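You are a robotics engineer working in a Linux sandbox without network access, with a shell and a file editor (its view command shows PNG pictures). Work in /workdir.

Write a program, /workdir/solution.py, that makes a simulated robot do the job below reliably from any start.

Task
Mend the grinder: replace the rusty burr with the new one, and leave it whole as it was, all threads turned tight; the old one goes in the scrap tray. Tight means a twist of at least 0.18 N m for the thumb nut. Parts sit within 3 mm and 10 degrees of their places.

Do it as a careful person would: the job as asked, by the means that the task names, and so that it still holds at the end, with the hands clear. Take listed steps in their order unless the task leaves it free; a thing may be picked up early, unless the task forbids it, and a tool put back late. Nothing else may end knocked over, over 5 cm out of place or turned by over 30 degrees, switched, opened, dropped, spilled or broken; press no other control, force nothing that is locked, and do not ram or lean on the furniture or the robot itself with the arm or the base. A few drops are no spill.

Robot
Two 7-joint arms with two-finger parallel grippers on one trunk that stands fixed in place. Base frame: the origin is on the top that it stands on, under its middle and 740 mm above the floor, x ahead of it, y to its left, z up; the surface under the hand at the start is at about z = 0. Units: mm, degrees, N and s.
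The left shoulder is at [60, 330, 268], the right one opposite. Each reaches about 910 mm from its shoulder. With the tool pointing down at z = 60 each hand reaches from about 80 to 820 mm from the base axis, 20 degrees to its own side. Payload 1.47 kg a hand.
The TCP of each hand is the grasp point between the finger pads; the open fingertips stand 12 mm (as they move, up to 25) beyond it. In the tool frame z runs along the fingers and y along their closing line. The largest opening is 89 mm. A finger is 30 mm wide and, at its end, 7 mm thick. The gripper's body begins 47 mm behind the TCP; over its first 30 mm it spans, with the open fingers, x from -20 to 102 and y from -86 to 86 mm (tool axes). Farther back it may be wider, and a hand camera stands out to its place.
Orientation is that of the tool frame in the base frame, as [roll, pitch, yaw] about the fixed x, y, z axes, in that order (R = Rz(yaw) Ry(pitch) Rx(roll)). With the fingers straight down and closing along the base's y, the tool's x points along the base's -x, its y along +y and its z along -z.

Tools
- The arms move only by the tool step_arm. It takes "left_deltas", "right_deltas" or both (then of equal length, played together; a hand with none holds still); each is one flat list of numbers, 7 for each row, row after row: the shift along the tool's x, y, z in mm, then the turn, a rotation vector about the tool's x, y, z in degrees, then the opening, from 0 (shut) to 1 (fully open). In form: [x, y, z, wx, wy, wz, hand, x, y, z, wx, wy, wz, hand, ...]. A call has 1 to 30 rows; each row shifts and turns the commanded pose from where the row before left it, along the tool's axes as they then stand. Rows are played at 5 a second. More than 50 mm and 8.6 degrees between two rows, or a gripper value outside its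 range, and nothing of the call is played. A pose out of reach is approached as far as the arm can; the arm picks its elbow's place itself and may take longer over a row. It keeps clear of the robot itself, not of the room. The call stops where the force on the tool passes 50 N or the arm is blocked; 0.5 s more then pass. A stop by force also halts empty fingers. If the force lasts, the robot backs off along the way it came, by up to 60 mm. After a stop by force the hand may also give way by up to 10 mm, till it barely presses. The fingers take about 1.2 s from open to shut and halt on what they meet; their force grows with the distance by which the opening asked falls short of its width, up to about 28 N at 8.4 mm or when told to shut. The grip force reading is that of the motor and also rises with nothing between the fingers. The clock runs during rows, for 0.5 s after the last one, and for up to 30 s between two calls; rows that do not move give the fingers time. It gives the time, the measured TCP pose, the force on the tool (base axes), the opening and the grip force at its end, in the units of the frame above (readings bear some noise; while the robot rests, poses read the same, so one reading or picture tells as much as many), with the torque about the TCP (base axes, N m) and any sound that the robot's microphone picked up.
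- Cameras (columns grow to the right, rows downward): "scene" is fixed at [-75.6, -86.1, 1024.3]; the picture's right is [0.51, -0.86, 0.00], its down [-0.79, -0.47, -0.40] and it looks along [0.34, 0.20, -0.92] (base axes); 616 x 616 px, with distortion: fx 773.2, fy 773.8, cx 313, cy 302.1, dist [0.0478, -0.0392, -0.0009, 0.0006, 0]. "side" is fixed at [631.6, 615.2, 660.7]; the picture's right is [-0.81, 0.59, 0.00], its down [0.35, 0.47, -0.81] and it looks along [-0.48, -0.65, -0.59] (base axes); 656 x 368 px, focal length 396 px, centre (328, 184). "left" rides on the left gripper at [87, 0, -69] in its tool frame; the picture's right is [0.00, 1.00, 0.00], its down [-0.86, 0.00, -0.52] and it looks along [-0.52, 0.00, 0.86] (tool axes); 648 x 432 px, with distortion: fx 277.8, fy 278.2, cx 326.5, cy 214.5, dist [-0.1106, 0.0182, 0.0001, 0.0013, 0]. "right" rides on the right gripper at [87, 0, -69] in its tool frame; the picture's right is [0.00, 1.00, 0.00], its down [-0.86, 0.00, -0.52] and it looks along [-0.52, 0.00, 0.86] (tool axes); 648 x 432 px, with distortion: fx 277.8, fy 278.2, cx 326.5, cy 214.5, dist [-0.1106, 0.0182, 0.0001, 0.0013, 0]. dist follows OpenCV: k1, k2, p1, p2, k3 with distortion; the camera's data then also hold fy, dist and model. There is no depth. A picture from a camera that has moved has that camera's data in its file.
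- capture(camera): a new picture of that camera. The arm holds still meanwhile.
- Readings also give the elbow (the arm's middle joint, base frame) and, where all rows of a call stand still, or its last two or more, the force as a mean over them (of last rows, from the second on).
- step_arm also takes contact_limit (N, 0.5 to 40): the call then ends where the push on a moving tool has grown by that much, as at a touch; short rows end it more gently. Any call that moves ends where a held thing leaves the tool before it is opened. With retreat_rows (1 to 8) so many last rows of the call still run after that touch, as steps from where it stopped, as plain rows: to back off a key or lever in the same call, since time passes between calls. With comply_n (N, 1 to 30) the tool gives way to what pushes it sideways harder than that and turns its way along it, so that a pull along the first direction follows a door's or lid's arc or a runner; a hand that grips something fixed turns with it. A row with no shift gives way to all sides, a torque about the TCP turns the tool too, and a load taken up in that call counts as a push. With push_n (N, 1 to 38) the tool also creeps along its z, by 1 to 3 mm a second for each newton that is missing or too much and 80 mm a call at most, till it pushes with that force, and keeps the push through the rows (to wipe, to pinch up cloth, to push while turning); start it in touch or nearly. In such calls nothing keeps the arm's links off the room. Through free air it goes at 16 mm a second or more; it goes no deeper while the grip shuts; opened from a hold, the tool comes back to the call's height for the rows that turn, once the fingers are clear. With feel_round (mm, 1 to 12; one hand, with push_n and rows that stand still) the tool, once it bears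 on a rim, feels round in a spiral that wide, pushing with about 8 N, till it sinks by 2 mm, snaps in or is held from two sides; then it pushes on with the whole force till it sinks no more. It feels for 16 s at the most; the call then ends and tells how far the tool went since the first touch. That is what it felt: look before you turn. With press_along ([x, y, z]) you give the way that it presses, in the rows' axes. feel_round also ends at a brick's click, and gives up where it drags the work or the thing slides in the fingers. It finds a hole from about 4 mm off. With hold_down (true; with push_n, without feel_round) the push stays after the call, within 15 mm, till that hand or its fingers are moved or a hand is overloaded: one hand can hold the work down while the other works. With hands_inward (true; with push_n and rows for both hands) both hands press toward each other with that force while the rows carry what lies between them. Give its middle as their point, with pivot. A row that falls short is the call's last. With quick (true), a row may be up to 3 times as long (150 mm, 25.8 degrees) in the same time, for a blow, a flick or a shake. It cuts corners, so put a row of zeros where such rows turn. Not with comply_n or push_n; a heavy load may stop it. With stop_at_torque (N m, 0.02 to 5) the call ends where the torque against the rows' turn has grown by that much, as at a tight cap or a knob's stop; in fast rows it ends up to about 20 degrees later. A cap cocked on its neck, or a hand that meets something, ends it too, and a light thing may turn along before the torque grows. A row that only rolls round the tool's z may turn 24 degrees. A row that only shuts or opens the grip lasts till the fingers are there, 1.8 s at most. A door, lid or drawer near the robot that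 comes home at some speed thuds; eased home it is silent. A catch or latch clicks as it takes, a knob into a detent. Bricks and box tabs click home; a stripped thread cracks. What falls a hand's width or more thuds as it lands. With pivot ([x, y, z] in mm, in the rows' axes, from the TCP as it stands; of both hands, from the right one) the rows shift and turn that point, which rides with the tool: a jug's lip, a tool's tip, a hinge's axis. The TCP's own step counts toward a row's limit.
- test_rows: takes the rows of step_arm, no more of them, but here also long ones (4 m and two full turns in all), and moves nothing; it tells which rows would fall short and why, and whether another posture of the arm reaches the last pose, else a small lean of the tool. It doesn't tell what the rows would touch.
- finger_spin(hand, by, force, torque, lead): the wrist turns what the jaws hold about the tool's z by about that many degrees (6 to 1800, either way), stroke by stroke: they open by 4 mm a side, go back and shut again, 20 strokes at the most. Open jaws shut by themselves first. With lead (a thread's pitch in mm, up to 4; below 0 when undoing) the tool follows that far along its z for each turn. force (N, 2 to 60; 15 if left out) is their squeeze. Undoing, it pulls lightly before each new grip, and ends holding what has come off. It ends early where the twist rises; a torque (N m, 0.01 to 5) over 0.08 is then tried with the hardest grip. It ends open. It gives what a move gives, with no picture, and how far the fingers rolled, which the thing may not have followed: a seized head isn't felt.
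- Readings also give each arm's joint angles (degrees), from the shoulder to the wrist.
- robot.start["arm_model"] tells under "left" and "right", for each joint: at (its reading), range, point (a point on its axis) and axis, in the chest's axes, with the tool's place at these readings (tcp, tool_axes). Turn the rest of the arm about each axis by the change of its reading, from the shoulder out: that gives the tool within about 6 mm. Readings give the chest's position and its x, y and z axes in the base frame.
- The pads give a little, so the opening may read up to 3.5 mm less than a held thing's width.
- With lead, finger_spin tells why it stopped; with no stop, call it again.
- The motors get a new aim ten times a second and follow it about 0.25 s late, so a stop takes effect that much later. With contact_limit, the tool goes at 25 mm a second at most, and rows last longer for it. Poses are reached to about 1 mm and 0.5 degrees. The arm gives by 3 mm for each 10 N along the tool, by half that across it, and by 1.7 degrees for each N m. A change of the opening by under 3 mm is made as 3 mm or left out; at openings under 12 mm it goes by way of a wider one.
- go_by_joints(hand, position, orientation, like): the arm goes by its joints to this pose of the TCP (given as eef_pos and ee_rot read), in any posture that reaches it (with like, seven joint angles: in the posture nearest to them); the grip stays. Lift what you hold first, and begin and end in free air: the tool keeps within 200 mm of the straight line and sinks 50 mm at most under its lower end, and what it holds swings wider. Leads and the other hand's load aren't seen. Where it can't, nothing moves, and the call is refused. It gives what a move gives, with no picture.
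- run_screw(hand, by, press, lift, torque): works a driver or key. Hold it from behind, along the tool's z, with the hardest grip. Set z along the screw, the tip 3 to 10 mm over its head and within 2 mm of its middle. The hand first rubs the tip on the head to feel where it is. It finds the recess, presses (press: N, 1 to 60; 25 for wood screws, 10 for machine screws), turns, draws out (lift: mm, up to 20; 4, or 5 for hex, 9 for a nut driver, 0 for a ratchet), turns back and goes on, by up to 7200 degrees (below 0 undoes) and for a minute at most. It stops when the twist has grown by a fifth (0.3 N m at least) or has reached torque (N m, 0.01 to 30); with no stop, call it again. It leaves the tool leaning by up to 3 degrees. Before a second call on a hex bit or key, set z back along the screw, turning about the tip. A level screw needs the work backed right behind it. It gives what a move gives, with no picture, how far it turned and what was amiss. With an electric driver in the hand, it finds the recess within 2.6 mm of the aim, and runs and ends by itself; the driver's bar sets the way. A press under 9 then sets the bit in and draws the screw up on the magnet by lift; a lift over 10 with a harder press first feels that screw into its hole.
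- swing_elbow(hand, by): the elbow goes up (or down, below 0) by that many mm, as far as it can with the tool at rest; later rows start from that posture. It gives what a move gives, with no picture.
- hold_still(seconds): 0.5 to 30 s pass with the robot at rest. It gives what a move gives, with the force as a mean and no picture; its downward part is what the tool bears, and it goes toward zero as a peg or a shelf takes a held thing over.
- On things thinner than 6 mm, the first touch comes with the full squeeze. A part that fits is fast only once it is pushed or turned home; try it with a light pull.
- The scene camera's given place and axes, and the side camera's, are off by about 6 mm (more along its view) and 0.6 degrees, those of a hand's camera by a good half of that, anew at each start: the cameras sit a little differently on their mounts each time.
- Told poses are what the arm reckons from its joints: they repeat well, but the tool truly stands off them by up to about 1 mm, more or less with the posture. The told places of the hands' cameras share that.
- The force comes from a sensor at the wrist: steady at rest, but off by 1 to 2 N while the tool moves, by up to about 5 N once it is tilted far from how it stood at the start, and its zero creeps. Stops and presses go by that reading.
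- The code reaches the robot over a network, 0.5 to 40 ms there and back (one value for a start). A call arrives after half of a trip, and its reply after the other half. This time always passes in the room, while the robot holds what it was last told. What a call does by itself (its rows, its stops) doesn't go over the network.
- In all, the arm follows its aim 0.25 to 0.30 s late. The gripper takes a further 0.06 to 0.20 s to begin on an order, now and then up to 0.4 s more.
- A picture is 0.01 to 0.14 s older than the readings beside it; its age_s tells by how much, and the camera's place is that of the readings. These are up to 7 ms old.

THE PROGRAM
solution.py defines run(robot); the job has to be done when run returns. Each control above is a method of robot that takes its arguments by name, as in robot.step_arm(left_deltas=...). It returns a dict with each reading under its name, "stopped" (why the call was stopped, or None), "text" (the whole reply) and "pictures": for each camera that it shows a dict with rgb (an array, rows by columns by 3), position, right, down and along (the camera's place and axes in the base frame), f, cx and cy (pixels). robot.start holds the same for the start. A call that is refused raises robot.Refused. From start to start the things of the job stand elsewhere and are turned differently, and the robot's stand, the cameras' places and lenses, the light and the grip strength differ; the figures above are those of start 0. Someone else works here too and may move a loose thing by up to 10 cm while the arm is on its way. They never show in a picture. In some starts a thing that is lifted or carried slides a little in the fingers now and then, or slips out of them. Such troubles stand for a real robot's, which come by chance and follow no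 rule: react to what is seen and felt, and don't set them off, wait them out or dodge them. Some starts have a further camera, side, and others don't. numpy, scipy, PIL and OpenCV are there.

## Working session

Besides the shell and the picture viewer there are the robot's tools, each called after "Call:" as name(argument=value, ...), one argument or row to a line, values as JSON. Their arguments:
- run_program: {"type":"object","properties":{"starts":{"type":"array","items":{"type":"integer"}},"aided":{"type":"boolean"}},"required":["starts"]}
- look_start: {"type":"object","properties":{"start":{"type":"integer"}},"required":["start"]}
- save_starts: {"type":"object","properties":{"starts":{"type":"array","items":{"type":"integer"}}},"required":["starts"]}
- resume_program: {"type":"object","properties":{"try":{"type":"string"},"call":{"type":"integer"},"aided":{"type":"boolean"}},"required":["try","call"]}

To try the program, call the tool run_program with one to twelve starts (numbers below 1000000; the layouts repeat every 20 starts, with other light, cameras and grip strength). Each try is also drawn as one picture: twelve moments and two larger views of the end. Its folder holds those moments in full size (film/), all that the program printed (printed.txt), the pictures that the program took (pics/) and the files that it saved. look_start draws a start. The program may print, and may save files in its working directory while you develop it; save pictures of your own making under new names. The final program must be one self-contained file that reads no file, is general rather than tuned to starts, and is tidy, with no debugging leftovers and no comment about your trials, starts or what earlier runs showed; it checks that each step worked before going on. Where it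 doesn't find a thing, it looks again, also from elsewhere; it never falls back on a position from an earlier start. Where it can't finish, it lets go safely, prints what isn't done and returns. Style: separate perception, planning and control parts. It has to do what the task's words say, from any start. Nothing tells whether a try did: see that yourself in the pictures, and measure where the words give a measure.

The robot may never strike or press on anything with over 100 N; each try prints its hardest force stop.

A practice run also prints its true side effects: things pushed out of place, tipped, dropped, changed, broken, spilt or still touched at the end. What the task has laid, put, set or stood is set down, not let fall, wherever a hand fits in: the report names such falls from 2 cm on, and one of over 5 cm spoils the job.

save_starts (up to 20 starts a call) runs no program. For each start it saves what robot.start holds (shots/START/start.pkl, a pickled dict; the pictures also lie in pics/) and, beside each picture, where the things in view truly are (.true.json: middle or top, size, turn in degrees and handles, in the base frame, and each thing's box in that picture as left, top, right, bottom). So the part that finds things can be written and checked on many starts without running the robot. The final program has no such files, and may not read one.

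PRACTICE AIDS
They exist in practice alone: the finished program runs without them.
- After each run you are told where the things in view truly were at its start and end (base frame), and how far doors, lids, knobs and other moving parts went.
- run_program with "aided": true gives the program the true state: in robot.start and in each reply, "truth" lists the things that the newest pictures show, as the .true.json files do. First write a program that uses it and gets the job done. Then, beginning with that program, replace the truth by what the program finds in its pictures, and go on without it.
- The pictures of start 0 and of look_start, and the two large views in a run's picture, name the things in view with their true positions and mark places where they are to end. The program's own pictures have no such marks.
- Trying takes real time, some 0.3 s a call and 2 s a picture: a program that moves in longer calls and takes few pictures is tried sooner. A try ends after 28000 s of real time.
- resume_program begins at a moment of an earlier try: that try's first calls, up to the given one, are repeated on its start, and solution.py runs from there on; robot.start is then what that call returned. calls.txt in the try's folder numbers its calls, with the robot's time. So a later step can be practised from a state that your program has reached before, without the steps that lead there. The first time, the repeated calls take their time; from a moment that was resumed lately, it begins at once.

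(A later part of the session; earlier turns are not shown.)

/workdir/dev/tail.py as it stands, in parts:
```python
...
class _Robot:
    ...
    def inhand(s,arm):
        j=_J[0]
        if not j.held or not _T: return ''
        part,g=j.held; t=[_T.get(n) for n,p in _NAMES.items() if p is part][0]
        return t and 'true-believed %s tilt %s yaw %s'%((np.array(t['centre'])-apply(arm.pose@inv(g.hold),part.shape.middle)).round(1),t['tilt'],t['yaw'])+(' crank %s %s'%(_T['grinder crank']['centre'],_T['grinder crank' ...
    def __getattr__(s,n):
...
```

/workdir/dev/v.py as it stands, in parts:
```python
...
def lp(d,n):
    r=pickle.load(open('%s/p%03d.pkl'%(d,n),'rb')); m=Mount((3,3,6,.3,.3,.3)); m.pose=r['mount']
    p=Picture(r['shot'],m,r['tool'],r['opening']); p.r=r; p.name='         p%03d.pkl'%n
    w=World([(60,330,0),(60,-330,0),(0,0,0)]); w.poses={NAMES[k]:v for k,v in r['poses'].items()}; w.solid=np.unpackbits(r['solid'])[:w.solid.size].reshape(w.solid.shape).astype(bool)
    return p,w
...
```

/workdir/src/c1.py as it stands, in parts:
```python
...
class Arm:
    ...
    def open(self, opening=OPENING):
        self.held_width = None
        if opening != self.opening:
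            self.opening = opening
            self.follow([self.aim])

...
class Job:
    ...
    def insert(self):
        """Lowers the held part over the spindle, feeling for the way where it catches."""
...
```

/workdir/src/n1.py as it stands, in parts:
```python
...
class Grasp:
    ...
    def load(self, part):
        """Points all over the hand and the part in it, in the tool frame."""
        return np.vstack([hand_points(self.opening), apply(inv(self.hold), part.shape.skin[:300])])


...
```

View /tmp/v.png

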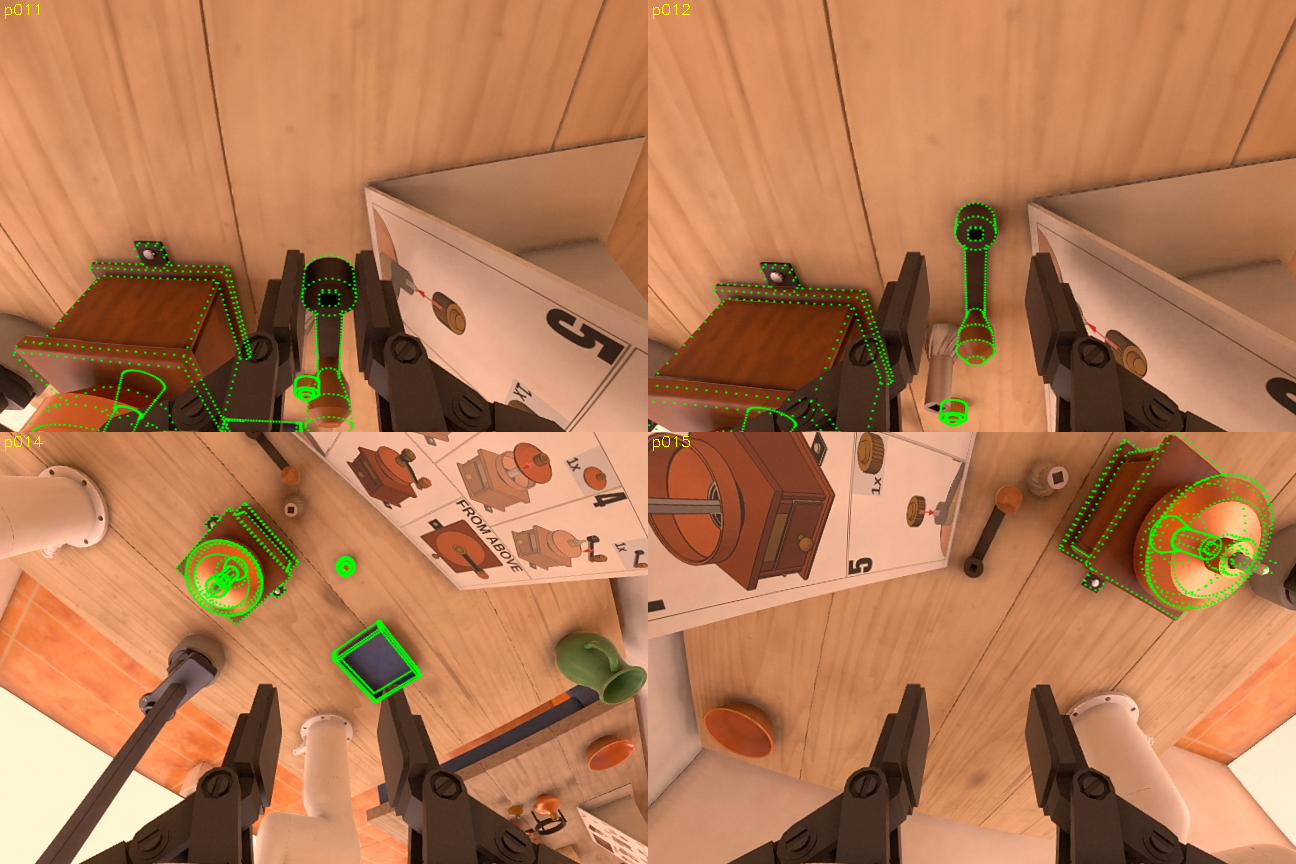

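```bash
cd /workdir && cat > dev/t10.py <<'E'
import sys; sys.path.insert(0,'/workdir/dev')
from v import *
d=glob.glob('/workdir/runs/027_start33*')[0]
def hues(p):
    red, green, blue = cv2.split(np.log(np.float32(cv2.GaussianBlur(p.rgb, (0, 0), 0.8)) + 8))
    return np.dstack([red - green, green - blue, green])
p2,_=lp(d,2); p2.likeness; print('table',p2.mount.table)
for n,pts in ((12,dict(iron=(328,270),knob=(328,345),steel=(290,375),paper=(520,300),table=(300,100),table2=(330,395))),(15,dict(iron=(340,105),knob=(360,66),steel=(400,40),paper=(270,130),table=(330,220),table2=(350,140))),(14,dict(paper=(500,120),table=(420,170),steel=(293,75),table2=(150,80)))):
    p,w=lp(d,n); p.mount.table=p2.mount.table; lk=p.likeness; h=hues(p)
    for k,(u,v) in pts.items(): print(n,k,p.rgb[v,u],(h[v,u]-p2.mount.table).round(2),lk[:,v,u].round(2))
p,_=lp(d,1); p.likeness; print(p.mount.table)
E
python dev/t10.py; python dev/v.py 027_start33 1 2 3 4
```

```text
table [0.34204292 0.2315588  5.164786  ]
12 iron [47 23 13] [ 0.21  0.21 -1.73] [0.02 0.23 0.32 0.09 0.48 0.52 0.32 0.04 0.98 0.   0.  ]
12 knob [124  49  16] [ 0.51  0.66 -1.14] [0.   0.47 0.95 0.   0.83 0.63 0.01 0.   0.23 0.   0.  ]
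12 steel [137  79  49] [ 0.17  0.19 -0.7 ] [0.16 0.35 0.63 0.05 0.17 0.27 0.05 0.4  0.29 0.   0.  ]
12 paper [116  76  56] [ 0.06  0.07 -0.77] [1.   0.08 0.16 0.31 0.03 0.03 0.02 0.99 0.37 0.01 0.  ]
12 table [212 130  81] [ 0.12  0.22 -0.24] [0.15 0.21 0.34 0.02 0.03 0.08 0.01 0.39 0.09 0.   0.  ]
12 table2 [214 130  80] [ 0.13  0.22 -0.24] [0.14 0.23 0.37 0.02 0.04 0.09 0.01 0.36 0.09 0.   0.  ]
15 iron [49 26 17] [ 0.17  0.08 -1.64] [0.05 0.09 0.14 0.33 0.18 0.17 0.27 0.05 1.   0.   0.  ]
15 knob [140  57  19] [ 0.49  0.61 -0.99] [0.   0.5  0.96 0.   0.93 0.79 0.01 0.   0.29 0.   0.  ]
15 steel [114  60  32] [ 0.19  0.2  -0.82] [0.05 0.44 0.71 0.07 0.45 0.55 0.13 0.18 0.6  0.   0.  ]
15 paper [235 167 133] [-0.   -0.01 -0.03] [0.99 0.03 0.06 0.08 0.01 0.01 0.   0.99 0.1  0.01 0.04]
15 table [180 105  60] [ 0.18  0.27 -0.45] [0.03 0.56 0.75 0.02 0.22 0.43 0.04 0.16 0.26 0.   0.  ]
15 table2 [187 113  69] [ 0.14  0.22 -0.37] [0.11 0.34 0.53 0.03 0.1  0.19 0.03 0.39 0.22 0.   0.  ]
14 paper [185 133 108] [-0.01 -0.02 -0.29] [1.   0.04 0.08 0.31 0.01 0.01 0.01 1.   0.25 0.01 0.01]
14 table [207 124  77] [ 0.15  0.21 -0.29] [0.07 0.43 0.66 0.03 0.15 0.29 0.04 0.27 0.23 0.   0.  ]
14 steel [64 23  2] [ 0.25  0.22 -1.16] [0.01 0.45 0.7  0.04 0.89 0.92 0.45 0.03 0.9  0.   0.  ]
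14 table2 [211 127  78] [ 0.15  0.22 -0.27] [0.06 0.43 0.66 0.03 0.14 0.28 0.03 0.27 0.22 0.   0.  ]
[0.20398283 0.32742214 4.955827  ]
```

View /tmp/v.png

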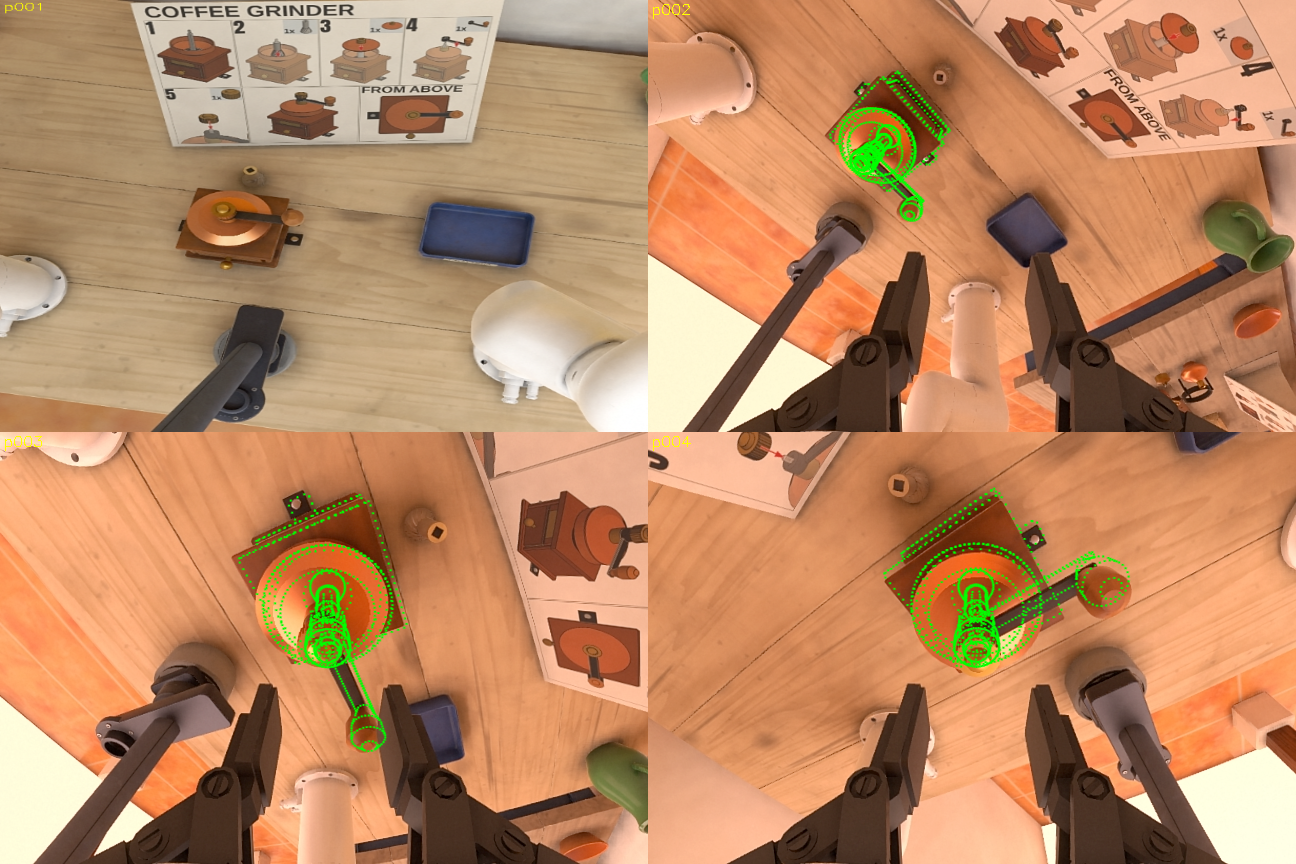

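```bash
cd /workdir && for s in 24 28 31; do echo == $s; awk '/insert/{c++} c>=3' runs/027_start$s*/log.txt | grep -v "test:" | grep "crank \[" | sed 's/true-believed//; s/-0\.0/0/g' | awk '{print}' | cut -c1-230 | awk 'NR<=12 || NR%6==0' ; done; grep -h "confirm\|insert" runs/027_start24*/log.txt | cut -c1-200
```

```text
== 24
 312.4    f12  [220.6 170.7 212.5 y-180 l1] err [ 0.   1.  -0.5] F [-0.2 -0.1 -0.8] Tz 0.0 w 26.7   [-0.9 -0.6 -0.4] tilt 1 yaw 90.0 crank [220.0, 127.0, 166.0] -90.0
 315.3    f8  [220.9 170.6 213.1 y12 l0] err [0.3 0.9 0.1] F [-0.1  0.3 -0.4] Tz 0.0 w 26.7   [0.2 0.5 0.1] tilt 0 yaw -78.0 crank [220.0, 127.0, 166.0] -90.0
 316.0    f1  [220.2 169.6 213.1 y12 l0] err [-0.6 -0.1  0.1] F [ 0.   0.1 -0.6] Tz 0.0 w 26.7   [ 0.9  0.5 -0.9] tilt 1 yaw -78.0 crank [220.0, 127.0, 166.0] -90.0
 316.8    f1  [220.2 169.5 212.9 y12 l0] err [-0.6 -0.2 -0.1] F [-0.2  0.2 -0.5] Tz 0.0 w 26.7   [ 0.9  0.6 -0.7] tilt 1 yaw -78.0 crank [220.0, 127.0, 166.0] -90.0
 317.5    f1  [221.9 169.9 212.3 y12 l0] err [ 1.1  0.2 -0.7] F [-0.1  0.2 -0.6] Tz 0.0 w 26.7   [ 0.3  0.1 -0.2] tilt 0 yaw -78.0 crank [220.0, 127.0, 166.0] -90.0
 318.7    f3 {'contact_limit': 4} [222.0 170.0 204.4 y12 l0] err [ 1.2  0.3 -0.6] F [-0.1  0.1 -0.4] Tz 0.01 w 26.7   [ 0.2 -0.  -0.3] tilt 0 yaw -78.0 crank [220.0, 127.0, 166.0] -90.0
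 336.6    f2 {'push_n': 6, 'feel_round': 5} [220.1 170.1 197.2 y11 l0] err [-0.7  0.4 -7.8] F [7.4 2.5 5. ] Tz 0.02 w 26.7   [ 0.1 -0.1 -0.1] tilt 0 yaw -79.0 crank [220.0, 127.0, 166.0] -90.0
 337.4    f1  [220.1 170.1 197.2 y11 l0] err [0.  0.  0.3] F [7.5 2.5 5.2] Tz 0.02 w 26.7   [ 0.1 -0.1 -0.1] tilt 0 yaw -79.0 crank [220.0, 127.0, 166.0] -90.0
 340.3    f12 {'stop_at_torque': 0.25} [220.0 170.1 196.4 y101 l0] err [-0.1  0.   0.3] F [6.1 1.7 5.1] Tz 0.02 w 26.7   [-0.   0.1 -0.3] tilt 0 yaw 12.0 crank [220.0, 127.0, 166.0] -90.0
 341.0    f1  [220.0 170.1 196.4 y101 l0] err [-0.1  0.  -3.7] F [ 7.2  6.1 -2.5] Tz 0.02 w 26.7   [-0.   0.1 -0.3] tilt 0 yaw 11.0 crank [220.0, 127.0, 166.0] -90.0
 341.8    f1  [220.0 170.1 196.4 y101 l0] err [-0.1  0.   0.3] F [6.3 3.2 3.1] Tz 0.01 w 26.7   [-0.   0.1 -0.3] tilt 0 yaw 11.0 crank [220.0, 127.0, 166.0] -90.0
 343.3    f1  [220.1 170.1 196.3 y101 l0] err [0.  0.  0.2] F [-0.1  0.4  0. ] Tz 0.0 w 39.1   [-0.1  0.1 -0.2] tilt 0 yaw 11.0 crank [220.0, 127.0, 166.0] -90.0
 356.2    f1  [219.8 171.0 191.5 y102 l0] err [-1.   1.3  0.2] F [-0.1  0.3  0.1] Tz 0.0 w 38.9   [ 0.2 -0.9  4.7] tilt 0 yaw 122.0 crank [220.0, 127.0, 166.0] -90.0
 368.8    f1  [221.0 168.9 193.8 y102 l0] err [ 0.2 -0.8  1.8] F [0.  0.6 0.3] Tz 0.0 w 39.1   [-1.1  1.3  1.3] tilt 0 yaw -149.0 crank [220.0, 127.0, 166.0] -90.0
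 381.0    f23 {'stop_at_torque': 0.15} [220.1 169.7 190.7 y102 l0] err [-0.7  0.  -0.6] F [-1.2  3.2  0.2] Tz 03 w 29.3   [-0.1  0.4  3.5] tilt 0 yaw -59.0 crank [220.0, 128.0, 166.0] -90.0
 389.4    f1  [221.1 170.2 192.2 y12 l0] err [0.3 0.5 0.2] F [-0.4  2.2  0.2] Tz 01 w 29.3   [-1.  -0.2  2. ] tilt 0 yaw -59.0 crank [220.0, 128.0, 166.0] -90.0
 401.7    f1  [220.6 169.0 191.3 y12 l0] err [-0.2 -0.7 -0.7] F [-0.3  0.6  0.1] Tz 0.0 w 39.1   [-0.5  1.   1.9] tilt 0 yaw 31.0 crank [219.0, 128.0, 167.0] -92.0
 413.9    f12  [220.7 169.8 193.0 y12 l0] err [-0.1  0.1  1. ] F [-0.4  0.5  0. ] Tz 01 w 39.1   [-0.5  0.2  0.1] tilt 0 yaw 120.0 crank [218.0, 128.0, 168.0] -93.0
 426.0    f1  [221.3 169.9 191.9 y12 l0] err [ 0.5  0.2 -0.1] F [-0.2  0.5  0.3] Tz 0.0 w 39.1   [-1.1  0.1  0.2] tilt 0 yaw -150.0 crank [218.0, 129.0, 169.0] -93.0
 436.1    f1  [220.9 170.0 192.8 y102 l0] err [0.1 0.3 0.8] F [0.  0.6 0.3] Tz 0.0 w 39.1   [-0.9  0.2 -1.7] tilt 0 yaw -61.0 crank [218.0, 130.0, 170.0] -93.0
 443.6    f1  [221.0 169.9 191.8 y-2 l0] err [0. 0. 0.] F [0.5 1.5 0.1] Tz 0.17 w 29.3   [-0.9  0.1 -0.6] tilt 0 yaw -65.0 crank [218.0, 130.0, 170.0] -93.0
 448.1    f1  [220.8 169.6 191.6 y-20 l0] err [-0.2 -0.3 -0.2] F [0.6 0.3 0. ] Tz 0.13 w 27.3   [-0.7  0.4 -0.4] tilt 0 yaw -66.0 crank [218.0, 130.0, 170.0] -93.0
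== 28
 317.9    f13  [220.2 70.3 213.2 y-180 l0] err [0.  0.9 0.2] F [ 0.2  0.2 -0.5] Tz 0.01 w 26.6   [ 0.6 -0.2 -1.1] tilt 0 yaw 90.0 crank [220.0, 27.0, 166.0] -90.0
 320.9    f8  [220.0 70.0 213.2 y8 l0] err [-0.2  0.6  0.2] F [ 0.3  0.7 -0.7] Tz 0.01 w 26.6   [-0.9  0.  -1. ] tilt 1 yaw -82.0 crank [220.0, 27.0, 166.0] -90.0
 321.7    f1  [220.0 68.6 213.0 y8 l0] err [-0.3 -0.8 -0. ] F [-0.1  0.2 -0.5] Tz 0.01 w 26.6   [-0.9  0.4 -0.8] tilt 0 yaw -82.0 crank [220.0, 27.0, 166.0] -90.0
 322.4    f1  [220.4 69.5 212.8 y8 l0] err [ 0.1  0.1 -0.2] F [ 0.1  0.6 -0.6] Tz 0.01 w 26.6   [-1.1 -0.4 -0.7] tilt 1 yaw -82.0 crank [220.0, 27.0, 166.0] -90.0
 323.6    f3 {'contact_limit': 4} [220.7 69.9 204.8 y8 l0] err [ 0.4  0.5 -0.2] F [ 0.1  0.6 -0.3] Tz 0.01 w 26.6   [-1.4  0.2 -0.7] tilt 1 yaw -82.0 crank [220.0, 27.0, 166.0] -90.0
 328.1    f2 {'push_n': 6, 'feel_round': 5} [221.0 70.2 197.8 y8 l0] err [ 0.7  0.8 -7.2] F [0.3 0.3 0.8] Tz 0.0 w 26.6 stopped in row 2 (right hand): it sank and bears again, or is held fro  [-0.8 -0.2 -0.7] tilt 0 yaw -82.0 cran
 328.9    f1  [221.0 70.2 197.8 y8 l0] err [0.  0.  0.3] F [0.1 0.3 0.5] Tz 0.01 w 26.6   [-0.8 -0.2 -0.7] tilt 0 yaw -82.0 crank [220.0, 27.0, 166.0] -90.0
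 331.8    f12 {'stop_at_torque': 0.25} [220.1 70.9 196.7 y97 l0] err [-0.9  0.7 -0.1] F [-1.4 -0.9  3.2] Tz 0.03 w 26.6   [-0.1 -0.8 -0.5] tilt 0 yaw 7.0 crank [220.0, 27.0, 166.0] -90.0
 332.6    f1  [220.1 70.8 196.7 y97 l0] err [-0.9  0.6 -4.1] F [-0.1  4.7 -6.2] Tz 01 w 26.6   [-0.1 -0.7 -0.5] tilt 0 yaw 7.0 crank [220.0, 27.0, 166.0] -90.0
 333.3    f1  [220.1 70.8 196.7 y98 l0] err [-0.9  0.6 -0.1] F [-1.4  2.4 -0.4] Tz 02 w 26.6   [-0.1 -0.7 -0.5] tilt 0 yaw 8.0 crank [220.0, 27.0, 166.0] -90.0
 334.5    f1  [220.7 70.2 195.9 y98 l0] err [-0.3  0.  -0.8] F [ 0.4  0.2 -0.3] Tz 0.01 w 39.2   [-0.7 -0.1  0.3] tilt 0 yaw 8.0 crank [220.0, 27.0, 166.0] -90.0
 335.2    f1  [220.8 70.0 191.6 y98 l0] err [-0.2 -0.2 -0.4] F [0.4 0.1 0. ] Tz 0.01 w 39.2   [-0.8  0.1  4.6] tilt 0 yaw 8.0 crank [220.0, 27.0, 166.0] -90.0
 347.3    f1  [220.8 69.3 193.0 y98 l0] err [ 0.5 -0.1  1. ] F [0.2 0.4 0.2] Tz 0.0 w 39.2   [-0.8  0.8  2.2] tilt 0 yaw 97.0 crank [220.0, 27.0, 166.0] -90.0
 362.3    f12  [220.1 68.8 193.3 y8 l0] err [-0.2 -0.6  1.3] F [ 0.1  0.4 -0.4] Tz 0.01 w 39.2   [0.1 1.2 1.8] tilt 0 yaw -173.0 crank [220.0, 27.0, 166.0] -90.0
 372.6    f1  [220.4 69.9 191.9 y98 l0] err [0.1 0.5 0.6] F [ 0.   0.  -0.1] Tz 0.01 w 39.2   [-0.4  0.4  2.2] tilt 0 yaw -82.0 crank [220.0, 28.0, 166.0] -91.0
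 380.1    f1  [220.0 70.0 192.5 y8 l0] err [-0.3  0.6  0.5] F [ 0.3  3.  -0.2] Tz 0.02 w 26.6   [ 0.2 -0.   1.6] tilt 0 yaw -82.0 crank [220.0, 28.0, 166.0] -90.0
 391.9    f1  [220.8 69.6 191.1 y8 l0] err [ 0.5  0.2 -0.9] F [ 0.   0.3 -0.1] Tz 0.0 w 39.2   [-0.6  0.4  2. ] tilt 0 yaw 8.0 crank [219.0, 28.0, 167.0] -92.0
 404.3    f12  [220.0 68.9 192.9 y8 l0] err [-0.3 -0.5  0.9] F [0.3 0.  0.1] Tz 0.01 w 39.2   [ 0.1  1.2 -0.7] tilt 0 yaw 98.0 crank [218.0, 29.0, 168.0] -93.0
 417.8    f12  [220.4 69.5 193.3 y8 l1] err [0.1 0.1 1.3] F [ 0.1  0.3 -0.3] Tz 0.01 w 39.2   [-0.2  0.4 -1.2] tilt 0 yaw -172.0 crank [218.0, 29.0, 169.0] -93.0
== 31
 452.8    f15  [221.9 170.0 214.3 y180 l0] err [1.4 0.1 1.3] F [ 0.4 -0.1 -0.7] Tz 0.01 w 26.9   [-0.9 -0.1 -1.2] tilt 1 yaw 180.0 crank [220.0, 127.0, 166.0] -90.0
 456.4    f9  [221.3 169.1 214.3 y12 l0] err [ 0.8 -0.8  1.3] F [ 0.5 -0.5 -0.3] Tz 0.01 w 26.9   [ 0.8  0.8 -1.2] tilt 1 yaw 12.0 crank [220.0, 127.0, 166.0] -90.0
 457.1    f1  [220.4 170.1 212.9 y12 l0] err [-0.1  0.2 -0.1] F [ 0.2 -0.2 -0.4] Tz 0.01 w 26.9   [ 0.6 -0.1 -0.7] tilt 1 yaw 12.0 crank [220.0, 127.0, 166.0] -90.0
 458.1    f2 {'contact_limit': 4} [220.2 170.5 203.8 y12 l0] err [-0.3  0.6 -1.2] F [ 0.4 -0.3 -0.2] Tz 0.02 w 26.9   [ 0.8  0.5 -0.6] tilt 1 yaw 12.0 crank [220.0, 127.0, 166.0] -90.0
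 464.2    f2 {'push_n': 6, 'feel_round': 5} [219.6 169.6 198.3 y12 l0] err [-0.9 -0.3 -6.7] F [-0.2  0.8  0.4] Tz 0.02 w 26.9 stopped in row 2 (right hand): it sank and bears again, or is held fro  [ 0.5  0.4 -1.2] tilt 0 yaw 12.0
 465.0    f1  [219.6 169.6 198.3 y12 l0] err [0.  0.  0.3] F [0.  0.5 0.3] Tz 0.02 w 26.9   [ 0.5  0.4 -1.2] tilt 0 yaw 12.0 crank [220.0, 127.0, 166.0] -90.0
 467.9    f12 {'stop_at_torque': 0.25} [220.0 169.4 197.8 y101 l0] err [ 0.4 -0.2  0.6] F [3.5 1.  1.1] Tz 0.03 w 26.9   [-0.   0.6 -1.6] tilt 0 yaw 101.0 crank [220.0, 127.0, 166.0] -90.0
 468.7    f1  [220.0 169.4 197.8 y101 l0] err [ 0.4 -0.2 -3.4] F [ 3.6  3.  -5.9] Tz 02 w 26.9   [-0.   0.6 -1.6] tilt 0 yaw 101.0 crank [220.0, 127.0, 166.0] -90.0
 469.4    f1  [220.1 169.4 197.8 y102 l0] err [ 0.5 -0.2  0.6] F [ 0.9 -1.   2.3] Tz 01 w 26.9   [-0.1  0.6 -1.6] tilt 0 yaw 101.0 crank [220.0, 127.0, 166.0] -90.0
 470.4    f1  [219.9 169.3 196.6 y102 l0] err [ 0.3 -0.3 -0.7] F [ 0.2 -0.2  0.1] Tz 0.01 w 39.3   [ 0.1  0.7 -0.5] tilt 0 yaw 101.0 crank [220.0, 127.0, 166.0] -90.0
 471.1    f1  [220.0 169.3 191.5 y102 l0] err [ 0.4 -0.3 -0.5] F [ 0.2 -0.3  0.2] Tz 0.02 w 39.3   [-0.   0.7  4.6] tilt 0 yaw 101.0 crank [220.0, 127.0, 166.0] -90.0
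 474.1    f12  [219.6 169.4 191.8 y12 l0] err [ 0.  -0.2 -0.2] F [ 0.2 -0.3  0.1] Tz 0.01 w 39.3   [0.5 0.6 4.3] tilt 0 yaw 101.0 crank [220.0, 127.0, 166.0] -90.0
 486.1    f12  [220.6 169.9 192.9 y12 l0] err [0.1 0.  0.9] F [ 0.1 -0.2  0. ] Tz 0.0 w 39.3   [-0.5  0.1  2.2] tilt 0 yaw -168.0 crank [220.0, 127.0, 166.0] -90.0
 498.0    f1  [220.8 169.0 191.6 y12 l0] err [ 0.3 -0.9 -0.4] F [ 0.2 -0.5  0.1] Tz 0.02 w 39.3   [-0.8  1.   3.5] tilt 0 yaw -79.0 crank [220.0, 127.0, 166.0] -90.0
 511.3    f12  [219.3 170.2 192.5 y13 l0] err [-1.2  0.3  0.5] F [ 0.4 -0.3  0.2] Tz 0.01 w 39.3   [ 0.8 -0.2  1.6] tilt 0 yaw 12.0 crank [220.0, 128.0, 166.0] -90.0
 521.2    f1  [220.6 170.2 192.5 y102 l0] err [0.1 0.3 1.3] F [ 0.3 -0.2  0. ] Tz 0.02 w 39.3   [-0.6 -0.2  0.6] tilt 0 yaw 102.0 crank [219.0, 128.0, 167.0] -92.0
 533.8    f1  [219.8 171.2 191.3 y102 l0] err [-0.7  1.3  0.1] F [-0.1 -0.1  0. ] Tz 0.01 w 39.3   [ 0.2 -1.2  0.9] tilt 0 yaw -168.0 crank [218.0, 129.0, 168.0] -93.0
 546.0    f1  [221.0 169.7 194.0 y102 l0] err [ 0.5 -0.2  2. ] F [ 0.1 -0.2  0. ] Tz 0.0 w 39.3   [-1.   0.3 -1.8] tilt 0 yaw -78.0 crank [218.0, 129.0, 169.0] -93.0
 154.7 confirm new burr pic7 [386.6 89.9 -0.0 y100 t0] -> [386.6 88.1 -0.0 y110 t0] 0.61 true-seen [ 0.4  0.9 -0.1] yaw -70.0 tilt 0
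 162.6 confirm thumb nut pic8 [320.8 29.7 0.0 y-30 t0] -> [321.0 28.6 -0.0 y-30 t0] 0.75 true-seen [-1.   0.4  0.2] yaw 150.0 tilt 0
 162.6 confirm new burr pic8 [386.6 89.9 -0.0 y100 t0] -> [386.4 88.2 -0.0 y110 t0] 0.60 true-seen [ 0.6  0.8 -0.1] yaw -70.0 tilt 0
 176.6 confirm scrap tray pic9 [270.7 -139.6 -0.0 y90 t0] -> None 0.28 
 185.7 confirm crank pic10 [200.9 9.7 0.0 y180 t0] -> [202.1 9.3 -0.0 y180 t0] 0.79 true-seen [-2.   0.6  0. ] yaw 180.0 tilt 0
 185.7 confirm scrap tray pic10 [270.7 -139.6 -0.0 y90 t0] -> None 0.23 
 200.2 confirm crank pic11 [202.1 9.3 -0.0 y180 t0] -> None 0.34 
 200.2 confirm thumb nut pic11 [321.0 28.6 -0.0 y-30 t0] -> [322.8 30.5 -0.0 y-30 t0] 0.64 true-seen [-2.8 -1.5  0.2] yaw 150.0 tilt 0
 200.2 confirm new burr pic11 [386.6 89.9 -0.0 y100 t0] -> [389.6 91.4 -0.0 y110 t0] 0.74 true-seen [-2.6 -2.4 -0.1] yaw -70.0 tilt 0
 209.0 confirm lid pic12 [380.8 209.7 0.0 y-90 t0] -> [381.1 209.1 -0.0 y-90 t0] 0.61 true-seen [-1.1  0.9 -0.3] yaw -90.0 tilt 0
 209.0 confirm thumb nut pic12 [321.0 28.6 -0.0 y-30 t0] -> [322.8 30.9 -0.0 y-30 t0] 0.54 true-seen [-2.8 -1.9  0.2] yaw 150.0 tilt 0
 209.0 confirm new burr pic12 [386.6 89.9 -0.0 y100 t0] -> [390.0 92.1 -0.0 y111 t0] 0.77 true-seen [-3.  -3.1 -0.1] yaw -70.0 tilt 0
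 224.9 confirm thumb nut pic13 [321.0 28.6 -0.0 y-30 t0] -> [318.8 27.6 -0.0 y-30 t0] 0.89 true-seen [1.2 1.4 0.2] yaw 150.0 tilt 0
 224.9 confirm scrap tray pic13 [270.7 -139.6 -0.0 y90 t0] -> [269.2 -139.5 -0.0 y90 t0] 0.49 
 224.9 confirm new burr pic13 [386.6 89.9 -0.0 y100 t0] -> [385.2 85.9 -0.0 y75 t0] 0.69 true-seen [ 1.8  3.1 -0.1] yaw -70.0 tilt 0
 233.7 confirm rusty burr pic14 [270.7 -139.6 4.0 y-120 t0] -> [270.8 -140.0 4.0 y-120 t0] 0.84 true-seen [-1.8  1.  -0.1] yaw -120.0 tilt 0
 233.7 confirm thumb nut pic14 [321.0 28.6 -0.0 y-30 t0] -> [318.9 27.3 -0.0 y-30 t0] 0.90 true-seen [1.1 1.7 0.2] yaw 150.0 tilt 0
 233.7 confirm scrap tray pic14 [270.7 -139.6 -0.0 y90 t0] -> [269.3 -139.1 -0.0 y91 t0] 0.46 
 233.7 confirm new burr pic14 [386.6 89.9 -0.0 y100 t0] -> None 0.34 
 238.0 confirm new burr pic15 [386.6 89.9 -0.0 y100 t0] -> [389.1 88.7 -0.0 y110 t0] 0.61 true-seen [-2.1  0.3 -0.1] yaw -70.0 tilt 0
 238.0 confirm rusty burr pic15 [270.8 -140.0 4.0 y-120 t0] -> [276.5 -133.3 4.0 y-120 t0] 0.74 true-seen [-7.5 -5.7 -0.1] yaw -120.0 tilt 0
 238.0 confirm lid pic15 [381.1 209.1 -0.0 y-90 t0] -> [380.5 207.2 -0.0 y-90 t0] 0.76 true-seen [-0.5  2.8 -0.3] yaw -90.0 tilt 0
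 238.0 confirm scrap tray pic15 [270.7 -139.6 -0.0 y90 t0] -> [268.9 -136.4 -0.0 y90 t0] 0.37 
 258.9 insert -> None cpu0.0
 262.2 confirm lid pic16 [381.1 209.1 -0.0 y-90 t0] -> [381.2 209.0 -0.0 y-90 t0] 0.63 true-seen [-1.2  1.  -0.3] yaw -90.0 tilt 0
 262.2 confirm thumb nut pic16 [321.0 28.6 -0.0 y-30 t0] -> [323.0 30.8 -0.0 y-30 t0] 0.72 true-seen [-3.  -1.8  0.2] yaw 150.0 tilt 0
 280.3 insert -> None cpu0.4
 284.4 confirm crank pic18 [202.1 9.3 -0.0 y180 t0] -> [202.2 9.2 -0.0 y180 t0] 0.78 true-seen [-2.   0.7  0. ] yaw 180.0 tilt 0
 300.6 insert -> None cpu0.4
 303.7 confirm thumb nut pic20 [321.0 28.6 -0.0 y-30 t0] -> [321.5 28.5 -0.0 y-30 t0] 0.74 true-seen [-1.5  0.5  0.2] yaw 150.0 tilt 0
 455.0 confirm rusty burr pic21 [270.8 -140.0 4.0 y-120 t0] -> [269.9 -139.1 4.0 y-120 t0] 0.80 true-seen [-0.9  0.1 -0.1] yaw -120.0 tilt 0
 455.0 confirm scrap tray pic21 [270.7 -139.6 -0.0 y90 t0] -> [270.5 -139.1 -0.0 y90 t0] 0.62 
 455.0 confirm rusty burr pic21 [270.8 -140.0 4.0 y-120 t0] -> [269.9 -139.1 4.0 y-120 t0] 0.80 true-seen [-0.9  0.1 -0.1] yaw -120.0 tilt 0
```

```bash
cd /workdir && cat start0/pics/000_scene.json; echo; ls shots | head -30; python - <<'E'
import json
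t=json.load(open('/workdir/shots/0/pics/000_scene.true.json')) if __import__('os').path.exists('/workdir/shots/0/pics/000_scene.true.json') else None
print(json.dumps(t)[:3000])
E
ls shots/0 shots/0/pics
```

```text
{"position": [-75.6, -86.1, 1024.3], "right": [0.5068, -0.8621, 0.0], "down": [-0.7918, -0.4655, -0.3954], "along": [0.3408, 0.2004, -0.9185], "f": 773.2, "cx": 313.0, "cy": 302.1, "fy": 773.8, "dist": [0.0478, -0.0392, -0.0009, 0.0006, 0], "model": "radial", "age_s": 0.083}
0
1
10
11
12
13
14
15
16
17
18
19
2
3
4
5
6
7
8
9
{"time_s": 0.0, "things": [{"name": "new burr", "centre": [150.0, -14.0, 28.0], "size": [33.0, 33.0, 56.0], "yaw": 39.0, "tilt": 0, "foot_top_z": [0.0, 56.0], "box": [339, 422, 365, 452]}, {"name": "hopper lid", "centre": [270.0, 120.0, 132.0], "size": [100.0, 100.0, 36.0], "yaw": -90.0, "tilt": 0, "foot_top_z": [114.0, 150.0], "box": [270, 249, 350, 323]}, {"name": "grinder crank", "centre": [270.0, 79.0, 170.0], "size": [104.0, 25.0, 40.0], "yaw": -90.0, "tilt": 0, "foot_top_z": [150.0, 190.0], "box": [301, 274, 379, 312]}, {"name": "thumb nut", "centre": [270.0, 120.0, 174.0], "size": [27.0, 27.0, 20.0], "yaw": -90.0, "tilt": 0, "foot_top_z": [164.0, 184.0], "box": [297, 255, 321, 281]}, {"name": "scrap tray", "top": [251.0, -123.0, 4.0], "size": [128.0, 98.0], "yaw": 88.0}, {"name": "grounds drawer", "centre": [255.0, 120.0, 24.0], "handles": [[198.0, 120.0, 30.0]], "moves": "slides", "axis": [-1.0, 0.0, 0.0], "now": 0.0, "shut_open": [0.0, 60.0], "box": [263, 323, 320, 364]}, {"name": "grinder leaflet", "centre": [534.0, 61.0, 133.0], "size": [420.0, 193.0, 265.0], "yaw": -101.0, "tilt": 0, "foot_top_z": [0.0, 265.0], "box": [286, -17, 632, 326]}]}
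shots/0:
pics
start.pkl

shots/0/pics:
000_left.json
000_left.png
000_left.true.json
000_right.json
000_right.png
000_right.true.json
000_scene.json
000_scene.png
000_scene.true.json
000_side.json
000_side.png
000_side.true.json
```

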